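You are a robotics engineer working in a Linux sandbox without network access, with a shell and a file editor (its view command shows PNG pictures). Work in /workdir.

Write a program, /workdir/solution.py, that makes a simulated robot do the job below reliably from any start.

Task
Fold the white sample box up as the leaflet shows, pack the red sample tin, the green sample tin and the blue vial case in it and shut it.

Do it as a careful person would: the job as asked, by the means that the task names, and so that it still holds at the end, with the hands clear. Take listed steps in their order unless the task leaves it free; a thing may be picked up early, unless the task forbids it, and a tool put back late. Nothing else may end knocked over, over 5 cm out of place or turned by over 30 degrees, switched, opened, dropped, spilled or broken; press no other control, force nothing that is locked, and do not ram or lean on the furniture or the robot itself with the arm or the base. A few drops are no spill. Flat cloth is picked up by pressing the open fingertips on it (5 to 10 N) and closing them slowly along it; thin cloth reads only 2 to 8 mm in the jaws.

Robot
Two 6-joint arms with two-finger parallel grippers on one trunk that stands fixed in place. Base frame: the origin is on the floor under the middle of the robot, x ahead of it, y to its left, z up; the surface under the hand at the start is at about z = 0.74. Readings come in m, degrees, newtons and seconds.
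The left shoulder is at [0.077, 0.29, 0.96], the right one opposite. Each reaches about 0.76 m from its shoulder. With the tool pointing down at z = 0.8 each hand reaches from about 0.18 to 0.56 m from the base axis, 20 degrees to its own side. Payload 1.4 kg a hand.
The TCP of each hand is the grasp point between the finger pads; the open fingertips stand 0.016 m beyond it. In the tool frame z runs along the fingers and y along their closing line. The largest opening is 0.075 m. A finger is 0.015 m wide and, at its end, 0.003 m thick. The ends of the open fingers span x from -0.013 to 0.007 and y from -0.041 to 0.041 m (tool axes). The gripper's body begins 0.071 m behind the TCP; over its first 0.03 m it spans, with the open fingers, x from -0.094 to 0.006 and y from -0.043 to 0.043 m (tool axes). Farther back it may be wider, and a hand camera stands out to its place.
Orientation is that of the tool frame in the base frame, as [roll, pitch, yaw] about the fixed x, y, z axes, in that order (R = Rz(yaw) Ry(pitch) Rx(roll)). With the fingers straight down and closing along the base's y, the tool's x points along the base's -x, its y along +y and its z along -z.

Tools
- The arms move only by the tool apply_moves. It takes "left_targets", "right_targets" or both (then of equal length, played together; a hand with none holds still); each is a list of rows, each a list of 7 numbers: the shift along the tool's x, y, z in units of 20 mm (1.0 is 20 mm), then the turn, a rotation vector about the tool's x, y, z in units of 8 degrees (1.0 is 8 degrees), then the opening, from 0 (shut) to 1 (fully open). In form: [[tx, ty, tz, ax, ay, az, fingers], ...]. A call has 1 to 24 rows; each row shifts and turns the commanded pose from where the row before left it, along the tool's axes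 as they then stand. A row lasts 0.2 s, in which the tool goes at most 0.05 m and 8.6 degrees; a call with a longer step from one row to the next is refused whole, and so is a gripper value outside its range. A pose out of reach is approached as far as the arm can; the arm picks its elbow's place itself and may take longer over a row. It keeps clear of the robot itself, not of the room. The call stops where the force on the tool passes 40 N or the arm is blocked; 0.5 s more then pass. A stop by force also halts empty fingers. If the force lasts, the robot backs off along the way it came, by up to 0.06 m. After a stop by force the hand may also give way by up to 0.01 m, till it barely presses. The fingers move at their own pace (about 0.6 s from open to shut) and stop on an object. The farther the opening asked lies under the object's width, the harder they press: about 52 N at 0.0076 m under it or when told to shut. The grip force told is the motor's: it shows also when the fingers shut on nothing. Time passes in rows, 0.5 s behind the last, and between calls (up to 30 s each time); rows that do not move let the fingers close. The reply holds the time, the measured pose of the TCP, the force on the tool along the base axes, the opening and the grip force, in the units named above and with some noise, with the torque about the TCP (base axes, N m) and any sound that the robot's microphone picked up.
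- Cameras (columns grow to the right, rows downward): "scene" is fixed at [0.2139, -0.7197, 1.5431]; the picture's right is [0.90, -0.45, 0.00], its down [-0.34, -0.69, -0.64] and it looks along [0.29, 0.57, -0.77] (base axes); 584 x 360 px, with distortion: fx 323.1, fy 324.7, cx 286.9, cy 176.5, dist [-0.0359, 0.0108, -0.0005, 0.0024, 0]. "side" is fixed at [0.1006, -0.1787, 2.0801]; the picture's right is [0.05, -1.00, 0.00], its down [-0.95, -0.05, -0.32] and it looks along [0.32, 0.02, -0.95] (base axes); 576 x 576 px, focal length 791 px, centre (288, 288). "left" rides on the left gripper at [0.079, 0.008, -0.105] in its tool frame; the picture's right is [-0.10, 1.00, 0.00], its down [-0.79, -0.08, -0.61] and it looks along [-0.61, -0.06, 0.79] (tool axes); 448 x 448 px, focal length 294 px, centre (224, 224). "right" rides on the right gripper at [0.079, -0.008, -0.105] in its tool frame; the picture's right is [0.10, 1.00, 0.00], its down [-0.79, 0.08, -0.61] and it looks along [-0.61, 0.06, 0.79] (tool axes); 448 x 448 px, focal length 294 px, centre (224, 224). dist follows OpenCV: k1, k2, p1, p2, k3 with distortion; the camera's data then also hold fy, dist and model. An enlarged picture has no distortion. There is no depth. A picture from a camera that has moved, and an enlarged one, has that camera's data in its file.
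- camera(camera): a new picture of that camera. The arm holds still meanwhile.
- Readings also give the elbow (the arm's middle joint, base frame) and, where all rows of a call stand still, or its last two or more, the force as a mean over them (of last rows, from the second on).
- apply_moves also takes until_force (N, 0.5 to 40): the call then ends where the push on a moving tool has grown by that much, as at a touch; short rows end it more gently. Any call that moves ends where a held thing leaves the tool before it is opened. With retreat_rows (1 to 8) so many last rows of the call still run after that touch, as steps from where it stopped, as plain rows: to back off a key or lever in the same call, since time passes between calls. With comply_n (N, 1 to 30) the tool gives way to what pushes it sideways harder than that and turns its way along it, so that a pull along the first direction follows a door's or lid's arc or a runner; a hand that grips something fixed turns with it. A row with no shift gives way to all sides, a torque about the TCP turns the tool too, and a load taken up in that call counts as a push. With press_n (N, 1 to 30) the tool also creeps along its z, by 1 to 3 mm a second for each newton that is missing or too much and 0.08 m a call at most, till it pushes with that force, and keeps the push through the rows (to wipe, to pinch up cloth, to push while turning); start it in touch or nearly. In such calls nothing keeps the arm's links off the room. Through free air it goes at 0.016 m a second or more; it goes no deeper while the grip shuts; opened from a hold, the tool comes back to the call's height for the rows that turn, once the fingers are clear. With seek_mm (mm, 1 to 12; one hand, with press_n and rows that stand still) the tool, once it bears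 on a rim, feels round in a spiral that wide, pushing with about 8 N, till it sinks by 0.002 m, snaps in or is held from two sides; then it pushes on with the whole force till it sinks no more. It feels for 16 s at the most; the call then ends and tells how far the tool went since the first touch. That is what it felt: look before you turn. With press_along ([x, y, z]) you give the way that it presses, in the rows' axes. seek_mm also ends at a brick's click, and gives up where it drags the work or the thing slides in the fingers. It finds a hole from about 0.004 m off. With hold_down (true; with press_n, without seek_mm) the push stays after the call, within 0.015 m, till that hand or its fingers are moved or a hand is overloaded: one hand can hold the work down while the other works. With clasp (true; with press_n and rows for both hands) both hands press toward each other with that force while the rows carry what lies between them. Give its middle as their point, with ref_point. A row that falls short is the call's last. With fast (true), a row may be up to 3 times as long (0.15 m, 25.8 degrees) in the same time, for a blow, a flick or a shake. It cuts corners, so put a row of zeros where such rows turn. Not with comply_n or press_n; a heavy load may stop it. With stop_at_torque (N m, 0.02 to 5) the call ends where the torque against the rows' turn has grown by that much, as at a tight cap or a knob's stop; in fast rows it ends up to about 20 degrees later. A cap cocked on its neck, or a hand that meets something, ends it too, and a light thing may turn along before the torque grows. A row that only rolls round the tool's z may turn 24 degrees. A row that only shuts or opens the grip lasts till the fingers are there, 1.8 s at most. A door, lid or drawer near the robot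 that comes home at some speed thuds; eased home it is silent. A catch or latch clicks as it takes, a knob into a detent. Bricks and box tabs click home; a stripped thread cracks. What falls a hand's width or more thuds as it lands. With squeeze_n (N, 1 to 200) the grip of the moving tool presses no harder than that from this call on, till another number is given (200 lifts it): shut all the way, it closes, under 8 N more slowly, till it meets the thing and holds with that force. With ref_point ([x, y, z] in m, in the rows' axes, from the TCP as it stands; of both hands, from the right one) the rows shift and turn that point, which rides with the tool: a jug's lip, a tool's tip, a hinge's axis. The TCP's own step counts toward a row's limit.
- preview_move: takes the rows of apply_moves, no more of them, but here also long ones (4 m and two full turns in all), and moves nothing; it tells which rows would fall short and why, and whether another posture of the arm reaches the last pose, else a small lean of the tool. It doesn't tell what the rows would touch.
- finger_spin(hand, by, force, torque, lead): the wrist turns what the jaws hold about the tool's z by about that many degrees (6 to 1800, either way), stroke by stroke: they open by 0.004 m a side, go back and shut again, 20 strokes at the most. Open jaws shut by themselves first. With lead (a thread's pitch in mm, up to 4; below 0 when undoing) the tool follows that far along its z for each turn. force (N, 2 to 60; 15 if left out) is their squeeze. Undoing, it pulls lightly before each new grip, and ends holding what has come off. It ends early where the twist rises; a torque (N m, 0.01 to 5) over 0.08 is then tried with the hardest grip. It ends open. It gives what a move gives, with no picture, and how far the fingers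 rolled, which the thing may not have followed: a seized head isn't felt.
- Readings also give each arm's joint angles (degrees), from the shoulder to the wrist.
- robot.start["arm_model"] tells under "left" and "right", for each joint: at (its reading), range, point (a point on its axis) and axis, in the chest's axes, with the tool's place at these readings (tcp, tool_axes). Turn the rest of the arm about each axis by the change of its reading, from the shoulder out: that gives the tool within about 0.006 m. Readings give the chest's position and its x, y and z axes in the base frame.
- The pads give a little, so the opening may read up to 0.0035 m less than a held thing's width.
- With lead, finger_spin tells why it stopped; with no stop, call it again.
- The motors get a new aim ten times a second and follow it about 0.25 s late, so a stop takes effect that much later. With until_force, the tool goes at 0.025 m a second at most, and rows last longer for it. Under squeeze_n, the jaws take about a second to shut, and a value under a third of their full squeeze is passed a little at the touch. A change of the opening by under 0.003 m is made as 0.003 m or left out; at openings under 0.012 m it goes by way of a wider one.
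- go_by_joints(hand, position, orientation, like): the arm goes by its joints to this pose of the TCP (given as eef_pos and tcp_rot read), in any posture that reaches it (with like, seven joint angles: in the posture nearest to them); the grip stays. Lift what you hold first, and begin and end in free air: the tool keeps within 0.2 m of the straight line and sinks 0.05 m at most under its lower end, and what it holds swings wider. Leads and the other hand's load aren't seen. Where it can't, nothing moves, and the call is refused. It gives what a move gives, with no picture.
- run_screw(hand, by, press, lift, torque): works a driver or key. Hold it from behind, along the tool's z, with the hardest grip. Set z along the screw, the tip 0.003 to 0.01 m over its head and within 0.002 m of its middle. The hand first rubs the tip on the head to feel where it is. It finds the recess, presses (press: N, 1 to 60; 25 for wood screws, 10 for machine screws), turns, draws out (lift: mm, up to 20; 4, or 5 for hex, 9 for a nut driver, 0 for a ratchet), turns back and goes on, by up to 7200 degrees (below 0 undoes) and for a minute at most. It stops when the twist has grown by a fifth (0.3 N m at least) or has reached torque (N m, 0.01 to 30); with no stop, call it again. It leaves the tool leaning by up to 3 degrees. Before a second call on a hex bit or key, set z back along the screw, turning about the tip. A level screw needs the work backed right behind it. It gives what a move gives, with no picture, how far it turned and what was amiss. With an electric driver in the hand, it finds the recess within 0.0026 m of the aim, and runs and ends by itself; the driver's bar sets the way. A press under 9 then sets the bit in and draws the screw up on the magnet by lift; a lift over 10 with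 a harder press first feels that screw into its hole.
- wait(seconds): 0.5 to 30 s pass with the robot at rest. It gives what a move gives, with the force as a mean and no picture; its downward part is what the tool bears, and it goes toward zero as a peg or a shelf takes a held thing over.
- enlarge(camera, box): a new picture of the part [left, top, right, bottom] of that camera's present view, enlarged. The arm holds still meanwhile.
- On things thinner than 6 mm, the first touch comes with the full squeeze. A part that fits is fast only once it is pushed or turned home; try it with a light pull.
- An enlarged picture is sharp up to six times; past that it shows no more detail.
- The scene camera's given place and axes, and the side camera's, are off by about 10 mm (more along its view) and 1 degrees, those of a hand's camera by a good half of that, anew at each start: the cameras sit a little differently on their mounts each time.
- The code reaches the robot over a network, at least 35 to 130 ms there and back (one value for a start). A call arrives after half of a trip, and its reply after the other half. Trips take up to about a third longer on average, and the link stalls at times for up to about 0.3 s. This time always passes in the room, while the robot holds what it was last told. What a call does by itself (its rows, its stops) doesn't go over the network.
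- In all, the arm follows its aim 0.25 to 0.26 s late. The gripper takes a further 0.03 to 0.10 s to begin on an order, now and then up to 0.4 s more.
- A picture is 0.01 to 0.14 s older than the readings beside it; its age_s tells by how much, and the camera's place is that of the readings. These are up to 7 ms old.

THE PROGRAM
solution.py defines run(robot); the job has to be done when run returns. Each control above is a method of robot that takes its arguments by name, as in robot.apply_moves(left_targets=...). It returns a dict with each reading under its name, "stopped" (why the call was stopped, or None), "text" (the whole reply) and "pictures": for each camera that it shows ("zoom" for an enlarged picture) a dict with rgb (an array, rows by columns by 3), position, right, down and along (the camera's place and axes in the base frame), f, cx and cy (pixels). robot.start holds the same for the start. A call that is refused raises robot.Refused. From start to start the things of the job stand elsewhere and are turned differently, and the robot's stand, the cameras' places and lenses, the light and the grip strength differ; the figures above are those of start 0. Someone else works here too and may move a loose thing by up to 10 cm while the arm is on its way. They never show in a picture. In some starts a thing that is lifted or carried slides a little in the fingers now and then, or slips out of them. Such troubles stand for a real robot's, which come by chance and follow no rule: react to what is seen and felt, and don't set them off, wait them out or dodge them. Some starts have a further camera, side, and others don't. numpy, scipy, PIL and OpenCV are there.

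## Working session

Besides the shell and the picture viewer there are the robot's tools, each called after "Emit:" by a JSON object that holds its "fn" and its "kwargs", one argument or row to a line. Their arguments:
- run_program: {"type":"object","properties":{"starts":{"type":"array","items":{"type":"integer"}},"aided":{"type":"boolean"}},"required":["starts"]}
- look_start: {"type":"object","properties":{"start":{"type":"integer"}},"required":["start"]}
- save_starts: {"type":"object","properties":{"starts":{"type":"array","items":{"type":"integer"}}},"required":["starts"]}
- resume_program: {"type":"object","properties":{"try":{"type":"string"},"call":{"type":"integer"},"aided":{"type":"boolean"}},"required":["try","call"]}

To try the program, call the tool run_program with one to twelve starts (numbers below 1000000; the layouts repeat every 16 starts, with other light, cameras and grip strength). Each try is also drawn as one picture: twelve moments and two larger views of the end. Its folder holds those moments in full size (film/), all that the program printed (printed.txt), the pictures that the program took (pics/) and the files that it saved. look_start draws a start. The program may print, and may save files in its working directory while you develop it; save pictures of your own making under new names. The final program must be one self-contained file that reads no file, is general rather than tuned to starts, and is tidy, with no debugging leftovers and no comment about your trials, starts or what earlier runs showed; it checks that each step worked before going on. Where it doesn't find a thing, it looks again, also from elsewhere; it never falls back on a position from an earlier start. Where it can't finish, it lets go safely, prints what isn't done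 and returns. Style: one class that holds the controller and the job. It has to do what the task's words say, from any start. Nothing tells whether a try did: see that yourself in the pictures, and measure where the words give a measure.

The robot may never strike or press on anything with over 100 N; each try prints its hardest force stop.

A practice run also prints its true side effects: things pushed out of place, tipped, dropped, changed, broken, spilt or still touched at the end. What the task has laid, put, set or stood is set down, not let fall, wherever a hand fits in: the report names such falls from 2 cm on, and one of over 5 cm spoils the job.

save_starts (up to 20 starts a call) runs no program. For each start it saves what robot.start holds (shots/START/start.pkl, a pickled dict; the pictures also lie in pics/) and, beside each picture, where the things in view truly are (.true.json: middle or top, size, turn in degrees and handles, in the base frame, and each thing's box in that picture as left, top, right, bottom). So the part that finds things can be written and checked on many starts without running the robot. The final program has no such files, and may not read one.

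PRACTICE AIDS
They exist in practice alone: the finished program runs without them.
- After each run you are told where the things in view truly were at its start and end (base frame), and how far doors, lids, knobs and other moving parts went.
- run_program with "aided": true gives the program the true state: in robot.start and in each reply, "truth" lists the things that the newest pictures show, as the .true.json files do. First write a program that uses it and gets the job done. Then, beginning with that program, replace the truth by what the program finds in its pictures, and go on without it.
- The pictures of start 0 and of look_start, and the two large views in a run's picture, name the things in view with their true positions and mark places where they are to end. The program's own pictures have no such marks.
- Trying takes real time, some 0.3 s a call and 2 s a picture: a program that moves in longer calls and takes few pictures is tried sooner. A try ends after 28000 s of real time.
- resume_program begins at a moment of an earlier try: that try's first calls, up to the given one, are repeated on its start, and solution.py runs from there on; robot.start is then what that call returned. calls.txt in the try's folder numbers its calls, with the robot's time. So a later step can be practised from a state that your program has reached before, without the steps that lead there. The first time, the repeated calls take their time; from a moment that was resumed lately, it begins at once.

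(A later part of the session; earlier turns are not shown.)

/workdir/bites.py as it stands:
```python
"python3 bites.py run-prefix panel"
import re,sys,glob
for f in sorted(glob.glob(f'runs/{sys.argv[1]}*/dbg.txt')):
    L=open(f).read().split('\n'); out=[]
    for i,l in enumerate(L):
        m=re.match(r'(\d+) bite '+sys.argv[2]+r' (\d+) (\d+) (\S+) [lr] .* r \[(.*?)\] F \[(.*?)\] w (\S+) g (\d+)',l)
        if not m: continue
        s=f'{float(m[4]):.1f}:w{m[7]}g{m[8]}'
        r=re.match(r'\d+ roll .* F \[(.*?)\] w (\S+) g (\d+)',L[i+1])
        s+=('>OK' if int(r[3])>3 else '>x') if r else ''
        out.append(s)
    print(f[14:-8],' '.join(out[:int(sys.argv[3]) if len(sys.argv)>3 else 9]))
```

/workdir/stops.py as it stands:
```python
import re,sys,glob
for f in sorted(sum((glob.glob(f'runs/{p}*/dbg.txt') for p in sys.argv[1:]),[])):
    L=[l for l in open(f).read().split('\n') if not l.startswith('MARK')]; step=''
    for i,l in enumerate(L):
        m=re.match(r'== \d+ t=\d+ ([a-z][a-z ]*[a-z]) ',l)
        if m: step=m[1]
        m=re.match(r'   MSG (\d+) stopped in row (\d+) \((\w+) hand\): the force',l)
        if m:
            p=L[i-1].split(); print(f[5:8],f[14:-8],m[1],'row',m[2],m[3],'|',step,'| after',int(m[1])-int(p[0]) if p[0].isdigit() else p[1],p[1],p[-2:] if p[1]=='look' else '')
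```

Emit:
{"fn": "run_program", "kwargs": {
  "starts": [133,140,121,122,123,125,126,127],
  "aided": true
}}

```text
start 133: the program ran to its end; ended at 905 s after 443 calls; force stops 2, the hardest at 40 N; side effects: none; picture: runs/087_start133/film.png
truly, at the start (base frame, m): white sample box middle [0.492, -0.259, 0.741], turned -179.0 degrees; red sample tin middle [0.477, -0.009, 0.75], turned 140.0 degrees; white sample box inside top [0.493, -0.261, 0.743], turned -179.0 degrees; green sample tin middle [0.501, 0.12, 0.75], turned 150.0 degrees; blue vial case middle [0.597, 0.014, 0.75], turned -170.0 degrees; white sample box right front ear middle [0.38, -0.153, 0.741], turned to -0.0 degrees (shut 90.0, open 0.0); white sample box right side middle [0.381, -0.261, 0.741], turned to 0.0 degrees (shut 90.0, open 0.0); white sample box right back ear middle [0.383, -0.366, 0.741], turned to 0.0 degrees (shut 90.0, open 0.0); white sample box front wall middle [0.491, -0.153, 0.741], turned to -0.0 degrees (shut 90.0, open 0.0); white sample box wall top middle [0.491, -0.125, 0.741], turned to -0.0 degrees (shut 90.0, open 0.0); white sample box inner wall middle [0.491, -0.098, 0.741], turned to 0.0 degrees (shut 90.0, open 0.0); white sample box back wall middle [0.494, -0.366, 0.741], turned to -0.0 degrees (shut 90.0, open 0.0); white sample box right lid wing middle [0.394, -0.471, 0.741], turned to 0.0 degrees (shut 90.0, open 0.0); white sample box left front ear middle [0.602, -0.151, 0.741], turned to -0.0 degrees (shut 90.0, open 0.0); white sample box left side middle [0.604, -0.258, 0.741], turned to 0.0 degrees (shut 90.0, open 0.0); white sample box lid middle [0.495, -0.467, 0.741], turned to 0.0 degrees (shut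 90.0, open 0.0)
truly, at the end (base frame, m): white sample box middle [0.389, -0.001, 0.741], turned -180.0 degrees; red sample tin middle [0.359, 0.03, 0.753], turned 26.0 degrees; white sample box inside top [0.389, -0.003, 0.743], turned -180.0 degrees; green sample tin middle [0.361, -0.026, 0.753], turned 58.0 degrees; blue vial case middle [0.422, 0.011, 0.753], turned 90.0 degrees; white sample box wall top middle [0.388, 0.077, 0.791], turned to 88.7 degrees (shut 90.0, open 0.0); white sample box lid flap middle [0.388, 0.069, 0.771], turned to 87.4 degrees (shut 90.0, open 0.0); white sample box front wall middle [0.388, 0.081, 0.766], turned to 89.4 degrees (shut 90.0, open 0.0); white sample box inner wall middle [0.388, 0.074, 0.767], turned to 90.4 degrees (shut 90.0, open 0.0); white sample box left front ear middle [0.445, 0.078, 0.766], turned to 89.6 degrees (shut 90.0, open 0.0); white sample box lid middle [0.389, -0.008, 0.791], turned to 92.2 degrees (shut 90.0, open 0.0); white sample box right lid wing middle [0.308, -0.006, 0.772], turned to 95.0 degrees (shut 90.0, open 0.0); white sample box left lid wing middle [0.469, -0.004, 0.772], turned to 94.5 degrees (shut 90.0, open 0.0); white sample box right side middle [0.302, -0.002, 0.766], turned to 90.2 degrees (shut 90.0, open 0.0); white sample box left side middle [0.475, 0.0, 0.766], turned to 90.1 degrees (shut 90.0, open 0.0); white sample box back wall middle [0.389, -0.084, 0.766], turned to 87.4 degrees (shut 90.0, open 0.0)
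truly, parts that move: white sample box right front ear turns from 90 (shut) to 0 (open) degrees: -0 at the start, -74.6 to 153.8 on the way, 89.6 at the end; white sample box right side turns from 90 (shut) to 0 (open) degrees: 0 at the start, 0 to 159.8 on the way, 90.2 at the end; white sample box right back ear turns from 90 (shut) to 0 (open) degrees: 0 at the start, -74.6 to 160 on the way, 89.6 at the end; white sample box front wall turns from 90 (shut) to 0 (open) degrees: -0 at the start, -0.4 to 90.7 on the way, 89.4 at the end; white sample box wall top turns from 90 (shut) to 0 (open) degrees: -0 at the start, -0.9 to 89.9 on the way, 88.7 at the end; white sample box inner wall turns from 90 (shut) to 0 (open) degrees: 0 at the start, -0.1 to 137.1 on the way, 90.4 at the end; white sample box back wall turns from 90 (shut) to 0 (open) degrees: -0 at the start, -1.3 to 90.5 on the way, 87.4 at the end; white sample box right lid wing turns from 90 (shut) to 0 (open) degrees: 0 at the start, 0 to 164.5 on the way, 95 at the end
  30 move the red sample tin out of the way MISHAP a move was cut short (stopped in row 6 (left hand): the held thing left the tool; the commanded pose is now the measured one)
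  47 again: move the red sample tin out of the way
  63 draw the blank near MISHAP a move was cut short (stopped in row 6 (right hand): the force on the tool passed its limit at 40 N (the readings are from after the stop); the
  69 again: draw the blank near
  85 slide the blank to the left MISHAP a move was cut short (stopped in row 16 (right hand): the force on the tool passed its limit at 40 N (the readings are from after the stop); th
  91 again: slide the blank to the left
DONE t=896 back=87 fw=94 flap=87 lid=92 nw=95 | d [-2.5 5.1 -2.2 0.5] t0

start 140: the program ran to its end; ended at 813 s after 377 calls; force stops 0; side effects: none; picture: runs/087_start140/film.png
truly, at the start (base frame, m): white sample box middle [0.408, -0.133, 0.741], turned 154.0 degrees; red sample tin middle [0.34, 0.133, 0.75], turned -117.0 degrees; white sample box inside top [0.407, -0.134, 0.743], turned 154.0 degrees; green sample tin middle [0.512, 0.163, 0.75], turned -84.0 degrees; blue vial case middle [0.514, 0.268, 0.75], turned -65.0 degrees; white sample box right side middle [0.308, -0.083, 0.741], turned to 0.0 degrees (shut 90.0, open 0.0); white sample box right front ear middle [0.356, 0.013, 0.741], turned to -0.0 degrees (shut 90.0, open 0.0); white sample box right back ear middle [0.261, -0.178, 0.741], turned to 0.0 degrees (shut 90.0, open 0.0); white sample box front wall middle [0.455, -0.038, 0.741], turned to -0.0 degrees (shut 90.0, open 0.0); white sample box wall top middle [0.467, -0.013, 0.741], turned to -0.0 degrees (shut 90.0, open 0.0); white sample box back wall middle [0.36, -0.228, 0.741], turned to -0.0 degrees (shut 90.0, open 0.0); white sample box inner wall middle [0.48, 0.012, 0.741], turned to 0.0 degrees (shut 90.0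, open 0.0); white sample box right lid wing middle [0.223, -0.276, 0.741], turned to 0.0 degrees (shut 90.0, open 0.0); white sample box lid middle [0.315, -0.318, 0.741], turned to 0.0 degrees (shut 90.0, open 0.0); white sample box left side middle [0.507, -0.182, 0.741], turned to 0.0 degrees (shut 90.0, open 0.0); white sample box left front ear middle [0.555, -0.086, 0.741], turned to -0.0 degrees (shut 90.0, open 0.0)
truly, at the end (base frame, m): white sample box middle [0.385, -0.013, 0.741], turned 180.0 degrees; red sample tin middle [0.356, 0.022, 0.753], turned 147.0 degrees; green sample tin middle [0.356, -0.037, 0.753], turned 176.0 degrees; blue vial case middle [0.42, -0.002, 0.753], turned -89.0 degrees; white sample box wall top middle [0.386, 0.066, 0.791], turned to 89.2 degrees (shut 90.0, open 0.0); white sample box lid flap middle [0.386, 0.058, 0.772], turned to 87.6 degrees (shut 90.0, open 0.0); white sample box front wall middle [0.386, 0.069, 0.766], turned to 89.4 degrees (shut 90.0, open 0.0); white sample box inner wall middle [0.386, 0.062, 0.766], turned to 90.0 degrees (shut 90.0, open 0.0); white sample box left front ear middle [0.443, 0.065, 0.766], turned to 89.6 degrees (shut 90.0, open 0.0); white sample box lid middle [0.385, -0.02, 0.791], turned to 92.0 degrees (shut 90.0, open 0.0); white sample box right lid wing middle [0.305, -0.016, 0.773], turned to 96.8 degrees (shut 90.0, open 0.0); white sample box left lid wing middle [0.466, -0.017, 0.772], turned to 94.9 degrees (shut 90.0, open 0.0); white sample box left side middle [0.472, -0.013, 0.766], turned to 90.0 degrees (shut 90.0, open 0.0); white sample box right side middle [0.299, -0.012, 0.766], turned to 90.5 degrees (shut 90.0, open 0.0); white sample box back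 wall middle [0.385, -0.095, 0.766], turned to 87.4 degrees (shut 90.0, open 0.0); white sample box left back ear middle [0.444, -0.091, 0.766], turned to 89.4 degrees (shut 90.0, open 0.0)
truly, parts that move: white sample box right side turns from 90 (shut) to 0 (open) degrees: 0 at the start, 0 to 160 on the way, 90.5 at the end; white sample box right front ear turns from 90 (shut) to 0 (open) degrees: -0 at the start, -75.3 to 153.1 on the way, 89.6 at the end; white sample box right back ear turns from 90 (shut) to 0 (open) degrees: 0 at the start, -75.2 to 159.6 on the way, 89.6 at the end; white sample box front wall turns from 90 (shut) to 0 (open) degrees: -0 at the start, -1.1 to 90.7 on the way, 89.4 at the end; white sample box wall top turns from 90 (shut) to 0 (open) degrees: -0 at the start, -0.8 to 89.9 on the way, 89.2 at the end; white sample box back wall turns from 90 (shut) to 0 (open) degrees: -0 at the start, -1.2 to 90.5 on the way, 87.4 at the end; white sample box inner wall turns from 90 (shut) to 0 (open) degrees: 0 at the start, 0 to 137.6 on the way, 90 at the end; white sample box right lid wing turns from 90 (shut) to 0 (open) degrees: 0 at the start, 0 to 166.8 on the way, 96.8 at the end
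DONE t=804 back=87 fw=95 flap=88 lid=92 nw=97 | d [-5.5 -2.7 -1.6 0.5] t0

start 121: the program ran to its end; ended at 853 s after 409 calls; force stops 2, the hardest at 40 N; side effects: none; picture: runs/087_start121/film.png
truly, at the start (base frame, m): white sample box middle [0.389, -0.34, 0.741], turned 174.0 degrees; red sample tin middle [0.404, 0.111, 0.75], turned -51.0 degrees; white sample box inside top [0.389, -0.341, 0.743], turned 174.0 degrees; green sample tin middle [0.264, 0.038, 0.75], turned 5.0 degrees; blue vial case middle [0.509, 0.11, 0.75], turned -125.0 degrees; white sample box right front ear middle [0.29, -0.221, 0.741], turned to -0.0 degrees (shut 90.0, open 0.0); white sample box front wall middle [0.4, -0.234, 0.741], turned to -0.0 degrees (shut 90.0, open 0.0); white sample box wall top middle [0.403, -0.206, 0.741], turned to -0.0 degrees (shut 90.0, open 0.0); white sample box inner wall middle [0.406, -0.179, 0.741], turned to 0.0 degrees (shut 90.0, open 0.0); white sample box right side middle [0.278, -0.328, 0.741], turned to 0.0 degrees (shut 90.0, open 0.0); white sample box left front ear middle [0.51, -0.244, 0.741], turned to -0.0 degrees (shut 90.0, open 0.0); white sample box right back ear middle [0.268, -0.433, 0.741], turned to 0.0 degrees (shut 90.0, open 0.0); white sample box left side middle [0.5, -0.351, 0.741], turned to 0.0 degrees (shut 90.0, open 0.0); white sample box back wall middle [0.378, -0.445, 0.741], turned to -0.0 degrees (shut 90.0, open 0.0); white sample box left back ear middle [0.488, -0.456, 0.741], turned to 0.0 degrees (shut 90.0, open 0.0); white sample box right lid wing middle [0.267, -0.539, 0.741], turned to 0.0 degrees (shut 90.0, open 0.0)
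truly, at the end (base frame, m): white sample box middle [0.39, -0.012, 0.741], turned 179.0 degrees; red sample tin middle [0.358, 0.017, 0.753], turned -136.0 degrees; white sample box inside top [0.39, -0.014, 0.743], turned 179.0 degrees; green sample tin middle [0.361, -0.036, 0.753], turned -68.0 degrees; blue vial case middle [0.424, 0.002, 0.753], turned 90.0 degrees; white sample box wall top middle [0.391, 0.067, 0.791], turned to 89.7 degrees (shut 90.0, open 0.0); white sample box lid flap middle [0.391, 0.058, 0.773], turned to 87.8 degrees (shut 90.0, open 0.0); white sample box front wall middle [0.391, 0.07, 0.766], turned to 89.4 degrees (shut 90.0, open 0.0); white sample box inner wall middle [0.391, 0.063, 0.766], turned to 89.5 degrees (shut 90.0, open 0.0); white sample box left front ear middle [0.449, 0.066, 0.766], turned to 89.6 degrees (shut 90.0, open 0.0); white sample box right front ear middle [0.334, 0.067, 0.766], turned to 89.6 degrees (shut 90.0, open 0.0); white sample box lid middle [0.39, -0.019, 0.792], turned to 91.7 degrees (shut 90.0, open 0.0); white sample box right lid wing middle [0.309, -0.014, 0.773], turned to 94.7 degrees (shut 90.0, open 0.0); white sample box left lid wing middle [0.471, -0.017, 0.773], turned to 92.5 degrees (shut 90.0, open 0.0); white sample box right side middle [0.304, -0.011, 0.766], turned to 90.2 degrees (shut 90.0, open 0.0); white sample box left side middle [0.477, -0.013, 0.766], turned to 89.4 degrees (shut 90.0, open 0.0)
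truly, parts that move: white sample box right front ear turns from 90 (shut) to 0 (open) degrees: -0 at the start, -75.2 to 153.5 on the way, 89.6 at the end; white sample box front wall turns from 90 (shut) to 0 (open) degrees: -0 at the start, -0.9 to 90.7 on the way, 89.4 at the end; white sample box wall top turns from 90 (shut) to 0 (open) degrees: -0 at the start, -1 to 91.1 on the way, 89.7 at the end; white sample box inner wall turns from 90 (shut) to 0 (open) degrees: 0 at the start, 0 to 137.4 on the way, 89.5 at the end; white sample box right side turns from 90 (shut) to 0 (open) degrees: 0 at the start, 0 to 159.9 on the way, 90.2 at the end; white sample box left front ear turns from 90 (shut) to 0 (open) degrees: -0 at the start, -54.4 to 149.6 on the way, 89.6 at the end; white sample box right back ear turns from 90 (shut) to 0 (open) degrees: 0 at the start, -75.2 to 160.3 on the way, 89.5 at the end; white sample box left side turns from 90 (shut) to 0 (open) degrees: 0 at the start, 0 to 154.1 on the way, 89.4 at the end
  48 slide the blank to the left MISHAP a move was cut short (stopped in row 14 (right hand): the force on the tool passed its limit at 40 N (the readings are from after the stop); th
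  54 again: slide the blank to the left
  178 break the crease of the inner wall MISHAP a move was cut short (stopped in row 5 (left hand): the force on the tool passed its limit at 40 N (the readings are from after the stop); the 
  184 again: break the crease of the inner wall
DONE t=844 back=87 fw=92 flap=88 lid=92 nw=95 | d [-2.5 2.2 -1.4 0.8] t0

start 122: the program ran to its end; ended at 919 s after 431 calls; force stops 1, the hardest at 40 N; side effects: none; picture: runs/087_start122/film.png
truly, at the start (base frame, m): white sample box middle [0.48, -0.111, 0.741], turned 177.0 degrees; red sample tin middle [0.591, 0.116, 0.75], turned 165.0 degrees; white sample box inside top [0.48, -0.113, 0.743], turned 177.0 degrees; green sample tin middle [0.348, 0.104, 0.75], turned -113.0 degrees; blue vial case middle [0.47, 0.178, 0.75], turned -85.0 degrees; white sample box right side middle [0.369, -0.105, 0.741], turned to 0.0 degrees (shut 90.0, open 0.0); white sample box right back ear middle [0.364, -0.211, 0.741], turned to 0.0 degrees (shut 90.0, open 0.0); white sample box right front ear middle [0.375, 0.002, 0.741], turned to -0.0 degrees (shut 90.0, open 0.0); white sample box inner wall middle [0.488, 0.05, 0.741], turned to 0.0 degrees (shut 90.0, open 0.0); white sample box wall top middle [0.487, 0.023, 0.741], turned to -0.0 degrees (shut 90.0, open 0.0); white sample box back wall middle [0.474, -0.217, 0.741], turned to -0.0 degrees (shut 90.0, open 0.0); white sample box right lid wing middle [0.368, -0.316, 0.741], turned to 0.0 degrees (shut 90.0, open 0.0); white sample box front wall middle [0.485, -0.005, 0.741], turned to -0.0 degrees (shut 90.0, open 0.0); white sample box lid middle [0.469, -0.318, 0.741], turned to 0.0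 degrees (shut 90.0, open 0.0); white sample box left side middle [0.591, -0.117, 0.741], turned to 0.0 degrees (shut 90.0, open 0.0); white sample box left front ear middle [0.596, -0.01, 0.741], turned to -0.0 degrees (shut 90.0, open 0.0)
truly, at the end (base frame, m): white sample box middle [0.38, -0.024, 0.741], turned 177.0 degrees; red sample tin middle [0.351, 0.009, 0.753], turned 75.0 degrees; green sample tin middle [0.349, -0.049, 0.753], turned 165.0 degrees; blue vial case middle [0.414, -0.012, 0.753], turned -92.0 degrees; white sample box wall top middle [0.385, 0.054, 0.791], turned to 87.7 degrees (shut 90.0, open 0.0); white sample box lid flap middle [0.384, 0.046, 0.771], turned to 87.3 degrees (shut 90.0, open 0.0); white sample box front wall middle [0.385, 0.057, 0.766], turned to 89.4 degrees (shut 90.0, open 0.0); white sample box inner wall middle [0.384, 0.05, 0.767], turned to 91.5 degrees (shut 90.0, open 0.0); white sample box right front ear middle [0.328, 0.057, 0.766], turned to 89.6 degrees (shut 90.0, open 0.0); white sample box left front ear middle [0.442, 0.051, 0.766], turned to 89.6 degrees (shut 90.0, open 0.0); white sample box lid middle [0.38, -0.031, 0.791], turned to 92.3 degrees (shut 90.0, open 0.0); white sample box right lid wing middle [0.3, -0.024, 0.772], turned to 94.2 degrees (shut 90.0, open 0.0); white sample box left lid wing middle [0.459, -0.032, 0.772], turned to 99.0 degrees (shut 90.0, open 0.0); white sample box right side middle [0.294, -0.02, 0.766], turned to 90.4 degrees (shut 90.0, open 0.0); white sample box left side middle [0.467, -0.029, 0.766], turned to 90.4 degrees (shut 90.0, open 0.0); white sample box back wall middle [0.376, -0.107, 0.766], turned to 87.4 degrees (shut 90.0, open 0.0)
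truly, parts that move: white sample box right side turns from 90 (shut) to 0 (open) degrees: 0 at the start, 0 to 160 on the way, 90.4 at the end; white sample box right back ear turns from 90 (shut) to 0 (open) degrees: 0 at the start, -75.3 to 160 on the way, 89.6 at the end; white sample box right front ear turns from 90 (shut) to 0 (open) degrees: -0 at the start, -75.4 to 152.9 on the way, 89.6 at the end; white sample box inner wall turns from 90 (shut) to 0 (open) degrees: 0 at the start, -0.1 to 138.6 on the way, 91.5 at the end; white sample box wall top turns from 90 (shut) to 0 (open) degrees: -0 at the start, -0.9 to 88.3 on the way, 87.7 at the end; white sample box back wall turns from 90 (shut) to 0 (open) degrees: -0 at the start, -1.2 to 90.5 on the way, 87.4 at the end; white sample box right lid wing turns from 90 (shut) to 0 (open) degrees: 0 at the start, 0 to 162.4 on the way, 94.2 at the end; white sample box front wall turns from 90 (shut) to 0 (open) degrees: -0 at the start, -0.7 to 90.7 on the way, 89.4 at the end
  223 fold in the near front ear MISHAP a move was cut short (stopped in row 3 (right hand): the force on the tool passed its limit at 40 N (the readings are from after the stop); the
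  229 again: fold in the near front ear
  305 again: fold the far wing
DONE t=910 back=87 fw=99 flap=87 inner=92 lid=92 nw=94 top=88 | d [ -9.2 -13.4 -2.4 -2.8] t0

start 123: the program ran to its end; ended at 883 s after 413 calls; force stops 1, the hardest at 40 N; side effects: none; picture: runs/087_start123/film.png
truly, at the start (base frame, m): white sample box middle [0.468, -0.182, 0.741], turned -175.0 degrees; red sample tin middle [0.405, 0.253, 0.75], turned 163.0 degrees; white sample box inside top [0.468, -0.183, 0.743], turned -175.0 degrees; green sample tin middle [0.517, 0.145, 0.75], turned 66.0 degrees; blue vial case middle [0.623, 0.126, 0.75], turned 121.0 degrees; white sample box right front ear middle [0.348, -0.084, 0.741], turned to -0.0 degrees (shut 90.0, open 0.0); white sample box right side middle [0.357, -0.191, 0.741], turned to 0.0 degrees (shut 90.0, open 0.0); white sample box front wall middle [0.459, -0.076, 0.741], turned to -0.0 degrees (shut 90.0, open 0.0); white sample box wall top middle [0.457, -0.048, 0.741], turned to -0.0 degrees (shut 90.0, open 0.0); white sample box inner wall middle [0.454, -0.021, 0.741], turned to 0.0 degrees (shut 90.0, open 0.0); white sample box right back ear middle [0.367, -0.297, 0.741], turned to 0.0 degrees (shut 90.0, open 0.0); white sample box back wall middle [0.477, -0.288, 0.741], turned to -0.0 degrees (shut 90.0, open 0.0); white sample box left front ear middle [0.57, -0.065, 0.741], turned to -0.0 degrees (shut 90.0, open 0.0); white sample box left side middle [0.579, -0.172, 0.741], turned to 0.0 degrees (shut 90.0, open 0.0); white sample box right lid wing middle [0.386, -0.4, 0.741], turned to 0.0 degrees (shut 90.0, open 0.0); white sample box left back ear middle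 [0.588, -0.278, 0.741], turned to 0.0 degrees (shut 90.0, open 0.0)
truly, at the end (base frame, m): white sample box middle [0.405, -0.005, 0.741], turned -179.0 degrees; red sample tin middle [0.375, 0.025, 0.753], turned 72.0 degrees; green sample tin middle [0.378, -0.031, 0.753], turned -20.0 degrees; blue vial case middle [0.438, 0.01, 0.753], turned 91.0 degrees; white sample box wall top middle [0.404, 0.074, 0.791], turned to 88.5 degrees (shut 90.0, open 0.0); white sample box lid flap middle [0.404, 0.066, 0.771], turned to 87.0 degrees (shut 90.0, open 0.0); white sample box front wall middle [0.404, 0.077, 0.766], turned to 89.4 degrees (shut 90.0, open 0.0); white sample box inner wall middle [0.404, 0.07, 0.767], turned to 90.8 degrees (shut 90.0, open 0.0); white sample box left front ear middle [0.461, 0.075, 0.766], turned to 89.6 degrees (shut 90.0, open 0.0); white sample box lid middle [0.405, -0.012, 0.791], turned to 92.4 degrees (shut 90.0, open 0.0); white sample box right lid wing middle [0.325, -0.01, 0.772], turned to 96.2 degrees (shut 90.0, open 0.0); white sample box left lid wing middle [0.485, -0.007, 0.772], turned to 98.6 degrees (shut 90.0, open 0.0); white sample box right side middle [0.319, -0.006, 0.766], turned to 90.3 degrees (shut 90.0, open 0.0); white sample box left side middle [0.492, -0.003, 0.766], turned to 90.4 degrees (shut 90.0, open 0.0); white sample box back wall middle [0.407, -0.087, 0.766], turned to 87.4 degrees (shut 90.0, open 0.0); white sample box right back ear middle [0.348, -0.084, 0.766], turned to 89.5 degrees (shut 90.0, open 0.0)
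truly, parts that move: white sample box right front ear turns from 90 (shut) to 0 (open) degrees: -0 at the start, -71.9 to 154.2 on the way, 89.6 at the end; white sample box right side turns from 90 (shut) to 0 (open) degrees: 0 at the start, 0 to 158.9 on the way, 90.3 at the end; white sample box front wall turns from 90 (shut) to 0 (open) degrees: -0 at the start, -0.5 to 90.7 on the way, 89.4 at the end; white sample box wall top turns from 90 (shut) to 0 (open) degrees: -0 at the start, -0.8 to 88.8 on the way, 88.5 at the end; white sample box inner wall turns from 90 (shut) to 0 (open) degrees: 0 at the start, -0.1 to 138.6 on the way, 90.8 at the end; white sample box right back ear turns from 90 (shut) to 0 (open) degrees: 0 at the start, -71.8 to 162 on the way, 89.5 at the end; white sample box back wall turns from 90 (shut) to 0 (open) degrees: -0 at the start, -1.3 to 90.5 on the way, 87.4 at the end; white sample box left front ear turns from 90 (shut) to 0 (open) degrees: -0 at the start, -77.6 to 151.8 on the way, 89.6 at the end
  28 draw the blank near MISHAP a move was cut short (stopped in row 6 (right hand): the force on the tool passed its limit at 40 N (the readings are from after the stop); the
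  34 again: draw the blank near
  155 again: raise the far side
DONE t=874 back=87 fw=99 flap=87 lid=92 nw=96 | d [14.3 5.2 -5.2 -0.1] t0

start 125: the program ran to its end; ended at 824 s after 396 calls; force stops 1, the hardest at 40 N; side effects: none; picture: runs/087_start125/film.png
truly, at the start (base frame, m): white sample box middle [0.433, -0.218, 0.741], turned 150.0 degrees; red sample tin middle [0.355, 0.218, 0.75], turned 8.0 degrees; white sample box inside top [0.432, -0.22, 0.743], turned 150.0 degrees; green sample tin middle [0.409, 0.101, 0.75], turned -138.0 degrees; blue vial case middle [0.497, 0.069, 0.75], turned -94.0 degrees; white sample box right side middle [0.337, -0.162, 0.741], turned to 0.0 degrees (shut 90.0, open 0.0); white sample box right back ear middle [0.284, -0.254, 0.741], turned to 0.0 degrees (shut 90.0, open 0.0); white sample box back wall middle [0.38, -0.31, 0.741], turned to -0.0 degrees (shut 90.0, open 0.0); white sample box right front ear middle [0.391, -0.069, 0.741], turned to -0.0 degrees (shut 90.0, open 0.0); white sample box front wall middle [0.487, -0.126, 0.741], turned to -0.0 degrees (shut 90.0, open 0.0); white sample box right lid wing middle [0.24, -0.349, 0.741], turned to 0.0 degrees (shut 90.0, open 0.0); white sample box wall top middle [0.501, -0.102, 0.741], turned to -0.0 degrees (shut 90.0, open 0.0); white sample box lid middle [0.329, -0.397, 0.741], turned to 0.0 degrees (shut 90.0, open 0.0); white sample box left side middle [0.529, -0.274, 0.741], turned to 0.0 degrees (shut 90.0, open 0.0); white sample box inner wall middle [0.514, -0.078, 0.741], turned to 0.0 degrees (shut 90.0, open 0.0); white sample box left back ear middle [0.476, -0.365, 0.741], turned to 0.0 degrees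 (shut 90.0, open 0.0)
truly, at the end (base frame, m): white sample box middle [0.391, -0.005, 0.741], turned 179.0 degrees; red sample tin middle [0.36, 0.026, 0.753], turned -57.0 degrees; white sample box inside top [0.391, -0.006, 0.743], turned 179.0 degrees; green sample tin middle [0.361, -0.031, 0.753], turned 139.0 degrees; blue vial case middle [0.427, 0.006, 0.753], turned 90.0 degrees; white sample box wall top middle [0.392, 0.074, 0.791], turned to 87.4 degrees (shut 90.0, open 0.0); white sample box lid flap middle [0.392, 0.066, 0.771], turned to 88.6 degrees (shut 90.0, open 0.0); white sample box front wall middle [0.392, 0.077, 0.766], turned to 89.4 degrees (shut 90.0, open 0.0); white sample box inner wall middle [0.392, 0.07, 0.767], turned to 91.8 degrees (shut 90.0, open 0.0); white sample box right front ear middle [0.334, 0.074, 0.766], turned to 89.6 degrees (shut 90.0, open 0.0); white sample box left front ear middle [0.449, 0.073, 0.766], turned to 89.6 degrees (shut 90.0, open 0.0); white sample box lid middle [0.391, -0.011, 0.791], turned to 91.2 degrees (shut 90.0, open 0.0); white sample box right lid wing middle [0.31, -0.007, 0.772], turned to 93.2 degrees (shut 90.0, open 0.0); white sample box left lid wing middle [0.471, -0.008, 0.772], turned to 95.0 degrees (shut 90.0, open 0.0); white sample box right side middle [0.304, -0.004, 0.766], turned to 89.1 degrees (shut 90.0, open 0.0); white sample box left side middle [0.478, -0.006, 0.766], turned to 89.1 degrees (shut 90.0, open 0.0)
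truly, parts that move: white sample box right side turns from 90 (shut) to 0 (open) degrees: 0 at the start, 0 to 159.5 on the way, 89.1 at the end; white sample box right back ear turns from 90 (shut) to 0 (open) degrees: 0 at the start, -73.7 to 160.1 on the way, 90.3 at the end; white sample box back wall turns from 90 (shut) to 0 (open) degrees: -0 at the start, -1.3 to 90.5 on the way, 88.5 at the end; white sample box right front ear turns from 90 (shut) to 0 (open) degrees: -0 at the start, -73.7 to 153.5 on the way, 89.6 at the end; white sample box front wall turns from 90 (shut) to 0 (open) degrees: -0 at the start, -0.5 to 90.7 on the way, 89.4 at the end; white sample box right lid wing turns from 90 (shut) to 0 (open) degrees: 0 at the start, 0 to 161 on the way, 93.2 at the end; white sample box wall top turns from 90 (shut) to 0 (open) degrees: -0 at the start, -0.8 to 88.1 on the way, 87.4 at the end; white sample box lid turns from 90 (shut) to 0 (open) degrees: 0 at the start, -0.2 to 91.2 on the way, 91.2 at the end
  44 slide the blank to the left MISHAP a move was cut short (stopped in row 9 (right hand): the force on the tool passed its limit at 40 N (the readings are from after the stop); the
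  50 again: slide the blank to the left
DONE t=816 back=88 fw=95 flap=89 inner=92 lid=91 nw=93 top=87 | d [ 1.5 -3. -1.3 -0.3] t0

start 126: the program ran to its end; ended at 831 s after 414 calls; force stops 1, the hardest at 40 N; side effects: none; picture: runs/087_start126/film.png
truly, at the start (base frame, m): white sample box middle [0.449, -0.041, 0.741], turned 159.0 degrees; red sample tin middle [0.385, 0.234, 0.75], turned 1.0 degrees; white sample box inside top [0.448, -0.042, 0.743], turned 159.0 degrees; green sample tin middle [0.458, 0.22, 0.75], turned 84.0 degrees; blue vial case middle [0.55, 0.235, 0.75], turned -29.0 degrees; white sample box right back ear middle [0.307, -0.1, 0.741], turned to 0.0 degrees (shut 90.0, open 0.0); white sample box right side middle [0.345, -0.001, 0.741], turned to 0.0 degrees (shut 90.0, open 0.0); white sample box right front ear middle [0.383, 0.099, 0.741], turned to -0.0 degrees (shut 90.0, open 0.0); white sample box right lid wing middle [0.279, -0.201, 0.741], turned to 0.0 degrees (shut 90.0, open 0.0); white sample box back wall middle [0.411, -0.14, 0.741], turned to -0.0 degrees (shut 90.0, open 0.0); white sample box inner wall middle [0.506, 0.11, 0.741], turned to 0.0 degrees (shut 90.0, open 0.0); white sample box wall top middle [0.497, 0.085, 0.741], turned to -0.0 degrees (shut 90.0, open 0.0); white sample box front wall middle [0.487, 0.059, 0.741], turned to -0.0 degrees (shut 90.0, open 0.0); white sample box lid middle [0.374, -0.234, 0.741], turned to 0.0 degrees (shut 90.0, open 0.0); white sample box left back ear middle [0.514, -0.179, 0.741], turned to 0.0 degrees (shut 90.0, open 0.0); white sample box left side middle [0.552, -0.08, 0.741], turned to 0.0 degrees (shut 90.0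, open 0.0)
truly, at the end (base frame, m): white sample box middle [0.389, -0.011, 0.741], turned -179.0 degrees; red sample tin middle [0.356, 0.02, 0.753], turned -89.0 degrees; green sample tin middle [0.358, -0.038, 0.753], turned 4.0 degrees; blue vial case middle [0.422, 0.004, 0.753], turned -88.0 degrees; white sample box wall top middle [0.388, 0.068, 0.791], turned to 88.2 degrees (shut 90.0, open 0.0); white sample box lid flap middle [0.388, 0.06, 0.775], turned to 88.4 degrees (shut 90.0, open 0.0); white sample box front wall middle [0.388, 0.071, 0.766], turned to 89.4 degrees (shut 90.0, open 0.0); white sample box inner wall middle [0.388, 0.064, 0.767], turned to 91.0 degrees (shut 90.0, open 0.0); white sample box right front ear middle [0.331, 0.067, 0.766], turned to 89.6 degrees (shut 90.0, open 0.0); white sample box left front ear middle [0.445, 0.068, 0.766], turned to 89.6 degrees (shut 90.0, open 0.0); white sample box lid middle [0.389, -0.018, 0.793], turned to 90.9 degrees (shut 90.0, open 0.0); white sample box left lid wing middle [0.467, -0.013, 0.774], turned to 101.7 degrees (shut 90.0, open 0.0); white sample box right lid wing middle [0.308, -0.015, 0.774], turned to 94.8 degrees (shut 90.0, open 0.0); white sample box right side middle [0.302, -0.012, 0.766], turned to 90.2 degrees (shut 90.0, open 0.0); white sample box left side middle [0.475, -0.01, 0.766], turned to 90.3 degrees (shut 90.0, open 0.0); white sample box back wall middle [0.39, -0.093, 0.766], turned to 87.4 degrees (shut 90.0, open 0.0)
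truly, parts that move: white sample box right back ear turns from 90 (shut) to 0 (open) degrees: 0 at the start, -74.9 to 160.2 on the way, 90 at the end; white sample box right side turns from 90 (shut) to 0 (open) degrees: 0 at the start, 0 to 159.9 on the way, 90.2 at the end; white sample box right front ear turns from 90 (shut) to 0 (open) degrees: -0 at the start, -74.9 to 154 on the way, 89.6 at the end; white sample box right lid wing turns from 90 (shut) to 0 (open) degrees: 0 at the start, 0 to 163.3 on the way, 94.8 at the end; white sample box back wall turns from 90 (shut) to 0 (open) degrees: -0 at the start, -1.2 to 90.6 on the way, 87.4 at the end; white sample box inner wall turns from 90 (shut) to 0 (open) degrees: 0 at the start, -0.1 to 138.4 on the way, 91 at the end; white sample box wall top turns from 90 (shut) to 0 (open) degrees: -0 at the start, -0.9 to 89 on the way, 88.2 at the end; white sample box front wall turns from 90 (shut) to 0 (open) degrees: -0 at the start, -0.8 to 90.7 on the way, 89.4 at the end
  84 break the crease of the near wing MISHAP a move was cut short (stopped in row 2 (right hand): the force on the tool passed its limit at 40 N (the readings are from after the stop); the
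  90 again: break the crease of the near wing
  273 again: fold the far wing
  352 pack the blue vial case MISHAP a move was cut short (stopped in row 4 (left hand): the held thing left the tool; the commanded pose is now the measured one)
  368 again: pack the blue vial case
DONE t=822 back=87 fw=102 flap=88 lid=91 nw=95 | d [-2.9 -4.2 -1.8 -0.5] t0

start 127: the program ran to its end; ended at 773 s after 380 calls; force stops 1, the hardest at 40 N; side effects: none; picture: runs/087_start127/film.png
truly, at the start (base frame, m): white sample box middle [0.353, -0.045, 0.741], turned -172.0 degrees; red sample tin middle [0.588, 0.24, 0.75], turned 145.0 degrees; white sample box inside top [0.353, -0.047, 0.743], turned -172.0 degrees; green sample tin middle [0.267, 0.242, 0.75], turned -108.0 degrees; blue vial case middle [0.358, 0.295, 0.75], turned -3.0 degrees; white sample box right side middle [0.243, -0.061, 0.741], turned to 0.0 degrees (shut 90.0, open 0.0); white sample box right front ear middle [0.228, 0.045, 0.741], turned to -0.0 degrees (shut 90.0, open 0.0); white sample box front wall middle [0.338, 0.06, 0.741], turned to -0.0 degrees (shut 90.0, open 0.0); white sample box right back ear middle [0.258, -0.166, 0.741], turned to 0.0 degrees (shut 90.0, open 0.0); white sample box wall top middle [0.334, 0.088, 0.741], turned to -0.0 degrees (shut 90.0, open 0.0); white sample box back wall middle [0.368, -0.15, 0.741], turned to -0.0 degrees (shut 90.0, open 0.0); white sample box inner wall middle [0.33, 0.115, 0.741], turned to 0.0 degrees (shut 90.0, open 0.0); white sample box left side middle [0.463, -0.029, 0.741], turned to 0.0 degrees (shut 90.0, open 0.0); white sample box left front ear middle [0.447, 0.077, 0.741], turned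 to -0.0 degrees (shut 90.0, open 0.0); white sample box left back ear middle [0.478, -0.134, 0.741], turned to 0.0 degrees (shut 90.0, open 0.0); white sample box right lid wing middle [0.283, -0.268, 0.741], turned to 0.0 degrees (shut 90.0, open 0.0)
truly, at the end (base frame, m): white sample box middle [0.398, 0.003, 0.741], turned -179.0 degrees; red sample tin middle [0.367, 0.034, 0.753], turned 55.0 degrees; white sample box inside top [0.398, 0.001, 0.743], turned -179.0 degrees; green sample tin middle [0.369, -0.025, 0.753], turned 172.0 degrees; blue vial case middle [0.433, 0.015, 0.753], turned -89.0 degrees; white sample box wall top middle [0.397, 0.082, 0.791], turned to 88.6 degrees (shut 90.0, open 0.0); white sample box lid flap middle [0.397, 0.073, 0.771], turned to 87.0 degrees (shut 90.0, open 0.0); white sample box front wall middle [0.397, 0.085, 0.766], turned to 89.4 degrees (shut 90.0, open 0.0); white sample box inner wall middle [0.397, 0.078, 0.767], turned to 90.8 degrees (shut 90.0, open 0.0); white sample box right front ear middle [0.34, 0.081, 0.766], turned to 89.6 degrees (shut 90.0, open 0.0); white sample box left front ear middle [0.454, 0.082, 0.766], turned to 89.6 degrees (shut 90.0, open 0.0); white sample box lid middle [0.398, -0.004, 0.791], turned to 92.4 degrees (shut 90.0, open 0.0); white sample box right lid wing middle [0.317, -0.002, 0.772], turned to 94.2 degrees (shut 90.0, open 0.0); white sample box left lid wing middle [0.477, 0.0, 0.772], turned to 97.5 degrees (shut 90.0, open 0.0); white sample box right side middle [0.312, 0.002, 0.766], turned to 90.5 degrees (shut 90.0, open 0.0); white sample box left side middle [0.484, 0.004, 0.766], turned to 90.0 degrees (shut 90.0, open 0.0)
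truly, parts that move: white sample box right side turns from 90 (shut) to 0 (open) degrees: 0 at the start, 0 to 159.1 on the way, 90.5 at the end; white sample box right front ear turns from 90 (shut) to 0 (open) degrees: -0 at the start, -72.6 to 153.7 on the way, 89.6 at the end; white sample box front wall turns from 90 (shut) to 0 (open) degrees: -0 at the start, -0.5 to 90.7 on the way, 89.4 at the end; white sample box right back ear turns from 90 (shut) to 0 (open) degrees: 0 at the start, -72.6 to 159.9 on the way, 89.6 at the end; white sample box wall top turns from 90 (shut) to 0 (open) degrees: -0 at the start, -0.8 to 89.9 on the way, 88.6 at the end; white sample box back wall turns from 90 (shut) to 0 (open) degrees: -0 at the start, -1.1 to 90.5 on the way, 87.4 at the end; white sample box inner wall turns from 90 (shut) to 0 (open) degrees: 0 at the start, 0 to 137.7 on the way, 90.8 at the end; white sample box left side turns from 90 (shut) to 0 (open) degrees: 0 at the start, 0 to 160.1 on the way, 90 at the end
  75 break the crease of the near wing MISHAP a move was cut short (stopped in row 1 (right hand): the force on the tool passed its limit at 40 N (the readings are from after the stop); the
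  81 again: break the crease of the near wing
DONE t=764 back=87 fw=98 flap=87 lid=92 nw=94 | d [ 6.2 7.1 -2.7 1.6] t0
```

```bash
cd /workdir && python3 bites.py 087 "far wing" | cut -c1-200 | head -30; python3 stops.py 087 | cut -c1-220 | head -30
```

```text
121 -2.3:w38.2g14>OK
122 -2.3:w38.5g15>OK
123 -2.3:w38.0g14>OK
125 -2.3:w38.4g12>OK
126 -2.3:w39.1g13>OK
127 -2.3:w38.2g12>OK
133 -2.3:w38.2g13>OK
140 -2.3:w38.6g11>OK
087 121 48 row 14 right | slide the blank to the left | after 2 look ['-0.1', '0.2]']
087 121 178 row 5 left | break the crease of the inner wall | after 2 look ['inner=0(63,', '0)']
087 122 223 row 3 right | fold in the near front ear | after 2 look ['nfe=-40(26,', '7)']
087 123 28 row 6 right | draw the blank near | after 2 look ['0.2', '-0.1]']
087 125 44 row 9 right | slide the blank to the left | after 2 look ['0.2', '0.2]']
087 126 84 row 2 right | break the crease of the near wing | after 4 look ['nw=0(47,', '0)']
087 127 75 row 1 right | break the crease of the near wing | after 4 look ['nw=1(47,', '0)']
087 133 63 row 6 right | draw the blank near | after 2 look ['-0.', '-0.3]']
087 133 85 row 16 right | slide the blank to the left | after 2 look ['0.', ']']
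```

View /workdir/runs/087_start126/film.png

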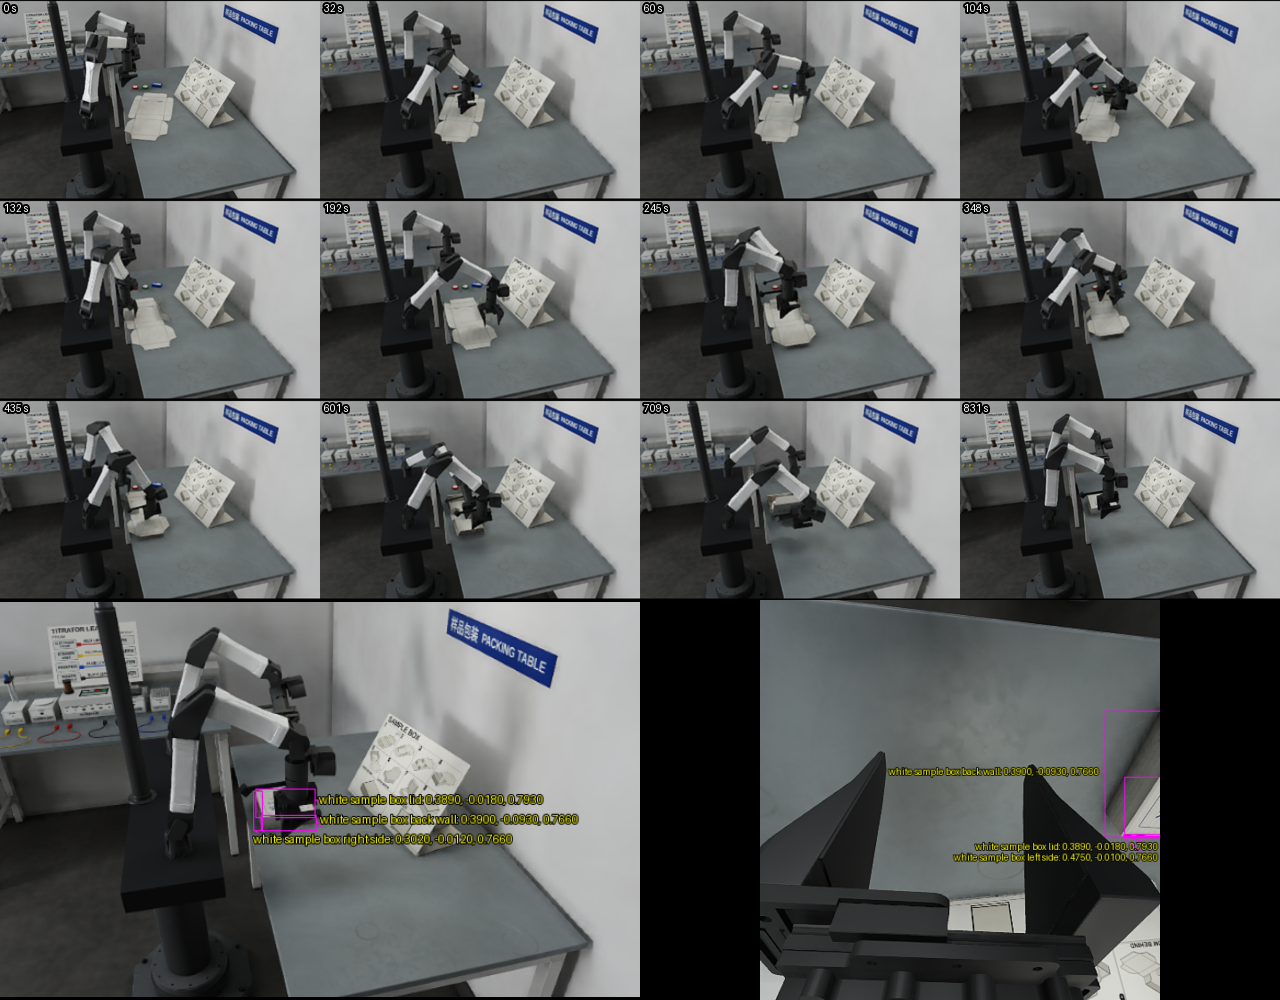

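```bash
cd /workdir && cat src/e_lid.py
```

```text
    # ------------------------------------------------------------ the lid

    @staticmethod
    def on_lid(name, distance, back, lid, flap=0):
        """A point on the outer face of the lid or its flap, that far from the crease, and the face's inward normal."""
        turn, shift = panel_frames({'back': back, 'lid': lid, 'flap': flap})[name]
        return turn @ vec(0, PANELS[name][1][1] - distance, 0) + shift, turn[:, 2]

    def lift_lid(self, peak=57):
        """Takes the upright flap by its faces and lifts the lid and the back wall about the base's crease."""
        def station(back, opening, force=0, distance=19):
            fold = min(flap, 112 - back)
            place, inward = self.on_lid('flap', distance, back, 0, fold)
            return place + CARD / 2 * inward, tool(0, 90 - fold - back, 90), opening, push(*(force * rx(-back) @ vec(0, -3, 1)))

        if self.folds['back'] + self.folds['lid'] > 11:
            return True
        self.hold(LEFT, (0, 5), tool(0, 30, -70))
        flap = self.folds['flap']
        self.approach(RIGHT, *station(0, 40, distance=75)[:3], {'flap': 3, 'back': 3 if self.round else .1},
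                      self.guesses('back', LIFTED if self.round else ()))
        if self.folds['back'] + self.folds['lid'] > 11:
            return True
        flap = self.folds['flap']
        self.move({RIGHT: [station(0, 40, distance=30), station(0, 40), station(0, 14)]}, step=12, rest=1)
        self.clench(RIGHT, 0, 20)
        self.trace(RIGHT, 'flap held')
        rest = 0
        if self.width(RIGHT) > 1.8:
            rest = set_angle(peak) + 2
            self.move({RIGHT: [station(back, 0, 1) for back in np.linspace(0, peak, 13)[1:]]}, rest=8)
            self.trace(RIGHT, 'lifted')
            self.move({RIGHT: [station(back, 0) for back in np.linspace(peak, rest, 6)[1:]]})
        self.move({RIGHT: [station(rest, 30), (), station(rest, 30, distance=80)]}, rest=1, squeeze_n=200)
        self.folds['back'] = max(rest - 14, 0)
        return self.gauge(RIGHT, 'back', LIFTED, lid=2, flap=3) + self.folds['lid'] > 11

    def raise_lid(self):
        """Pushes the lifted lid over the upright from behind, sets both its creases and eases it back."""
        def station(angle, force=0, gap=0):
            place, inward = self.on_lid('lid', 130, min(angle, 90), max(angle - 90, 0))
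            return place - (3 + gap + 20 * sin(max(53 - angle, 0))) * inward, tool(0, 50, 80), 0, push(*(force * inward))

        if not self.lift_lid():
            return False
        self.hold(LEFT, (0, 5), tool(0, 30, -70))
        rest = self.folds['back'] + self.folds['lid']
        start = station(rest, gap=12)
        self.travel(RIGHT, start[0] + (0, -60, 30), *start[1:3], height=130 + rest)
        self.move({RIGHT: [start[0] + (0, -35, 5), start, *(station(angle, .8) for angle in np.linspace(rest, 120, 18))]})
        self.call('wait', seconds=4)
        self.trace(RIGHT, 'peak')
        self.move({RIGHT: [*(station(angle) for angle in np.linspace(114, 48, 10)), station(48)[0] + (0, -50, 0),
                           (BEHIND_LID, tool(0, 45, 90), FULL_OPENING)]}, rest=1)
        self.folds.update(back=43, lid=12)
        self.view_lid(({'back': 5, 'lid': 0}, {'back': 23, 'lid': 3}))
        return self.folds['back'] > 30

    def view_lid(self, guesses):
        """Measures how the back wall and the lid stand: as believed, or as in one of the guesses. True if the box is shut."""
        self.lift_off(LEFT)
        self.approach(LEFT, *OVERVIEW, {'back': 3, 'lid': 3, 'flap': 3}, [{}, *guesses])
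        return self.folds['back'] > 80 and self.folds['back'] + self.folds['lid'] > 174

    def swing_lid(self):
        """The right hand's open jaws bring the lid over till one fingertip is on it and the other behind the back wall."""
        def jaws(back, lid, force, gap=0):
            place, inward = self.on_lid('lid', 57, back, lid)
            place = place - (0, gap, 0) - FULL_OPENING / 2 * vec(0, cos(45), sin(45))
            return vec(*place[:2], max(place[2], 38)), tool(0, 45, 90), FULL_OPENING, push(*(force * inward))

        def stop(force, gap=0):
            return vec(0, 85 + gap, 28), tool(0, 45, -90), 0, push(y=-force)

        self.approach(LEFT, stop(0, 15)[0] + 60 * UP, *stop(0)[1:3])
        back, lid = self.folds['back'], self.folds['lid']
        start = jaws(back, lid, 0, 32)
        self.move({RIGHT: [(vec(0, *self.aim(RIGHT)[0][1:]), *start[1:3])]})
        self.move({LEFT: [stop(0, 15), stop(0, 5), stop(0)], RIGHT: [start[0] + (0, -40, 15), start[0] + (0, -15, 0), start]}, rest=1)
        self.trace(RIGHT, 'behind')
        for way in ([(fold, lid, 1.5) for fold in np.linspace(back, 90, 8)], [(90, fold, 2) for fold in np.linspace(lid, 62, 8)]):
            stations = [jaws(*pose) for pose in way]
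            self.move({RIGHT: stations, LEFT: [stop(station[3][1] / 2) for station in stations]}, step=10, rest=1)
            self.trace(RIGHT, 'over')
        self.move({RIGHT: [self.aim(RIGHT)[0] + (0, 4, 0)]}, rest=1)
        self.folds.update({'back': 90, 'lid': 60, 'far back ear': 91, 'near back ear': 91})
        self.move({LEFT: [stop(0, 30), vec(0, 125, 135)]}, rest=1)
        self.loosen_box(4, 1.5)
        fit = self.look(LEFT, {'lid': 5, 'flap': 4}, [{'lid': fold} for fold in (60, 48, 72, 36)])
        return fit.good and 42 < self.folds['lid'] < 72

    def tuck_flap(self):
        """The left hand takes the lid's front corner between its fingertips, bends the flap in and leads it into the box."""
        rest, lid = self.folds['flap'], self.folds['lid']
        backing = self.aim(RIGHT)[3]

        def corner(fold, flap, gap=0):
            upper, down = self.on_lid('lid', 122, 90, fold)
            lower, inward = self.on_lid('flap', 24, 90, fold, flap)
            span = lower - upper - gap / 2 * inward
            return (upper + span / 2 - gap * down, tool(0, max(np.degrees(np.arctan2(-span[2], span[1])), -6), -90), norm(span),
                    push(*(.11 * max(flap - rest, 0) * inward + (gap == 0) * down)))

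        first, middle = corner(lid, rest, 16), max(lid, 65)
        self.move({LEFT: [self.aim(LEFT)[0] + 30 * UP, (first[0] + (0, 10, 20), *first[1:3]), first, corner(lid, rest, 7)]},
                  step=15, rest=1)
        self.trace(LEFT, 'near')
        for way in ([(lid, rest), ((lid + middle) / 2, rest + 5), (middle, rest + 10)],
                    [(middle, flap) for flap in np.linspace(rest + 15, 110, 5)],
                    [(fold, 110) for fold in (70, 73, 76)], [(78, 110), (80, 107), (82, 102)]):
            stations = [corner(*pose) for pose in way]
            self.move({LEFT: stations, RIGHT: [(None, None, None, backing + push(y=-station[3][1])) for station in stations]},
                      step=8, rest=1)
            self.trace(LEFT, 'tuck')
        upper = self.on_lid('lid', 122, 90, 82)[0]
        self.move({LEFT: [(upper + (0, 18, 0), tool(0), 36, push(z=-1))], RIGHT: [(None, None, None, backing)]}, rest=1)
        self.trace(LEFT, 'above')
        # One fingertip comes to rest on the front wall's ridge, so the other leaves the lid flush with it.
        self.move({LEFT: [(vec(0, 58, height), tool(0), 36, push(z=-force)) for height, force in ((66, 1), (59, 2), (53, 3), (51, 6))]},
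                  step=8, rest=1)
        self.trace(LEFT, 'pressed')
        self.move({RIGHT: [(self.aim(RIGHT)[0] + (0, -60, 30), None, None, push()), BEHIND_LID]})
        self.call('wait', seconds=3)
        self.trace(LEFT, 'pressed')
        self.move({LEFT: [(None, None, None, push()), vec(0, 70, 90)]})
        self.call('wait', seconds=3)

    def shut_lid(self):
        """Shuts the lid with its wings and flap inside, and sees that it stays so."""
        flap = min(self.folds['flap'], 76)
        sprung = [{'back': back, 'lid': lid, 'flap': flap}
                  for back, lid in ((86, 80), (85, 66), (75, 52), (60, 42), (54, 28), (43, 11))]
        if self.round:
            self.park(RIGHT)
        if self.view_lid(sprung if self.round else [{'back': 32}]):
            return True
        if not self.swing_lid():
            return False
        self.tuck_flap()
        self.loosen_box(5, 2)
        self.folds.update(back=88, lid=92, flap=86)
        return self.view_lid(sprung)
```

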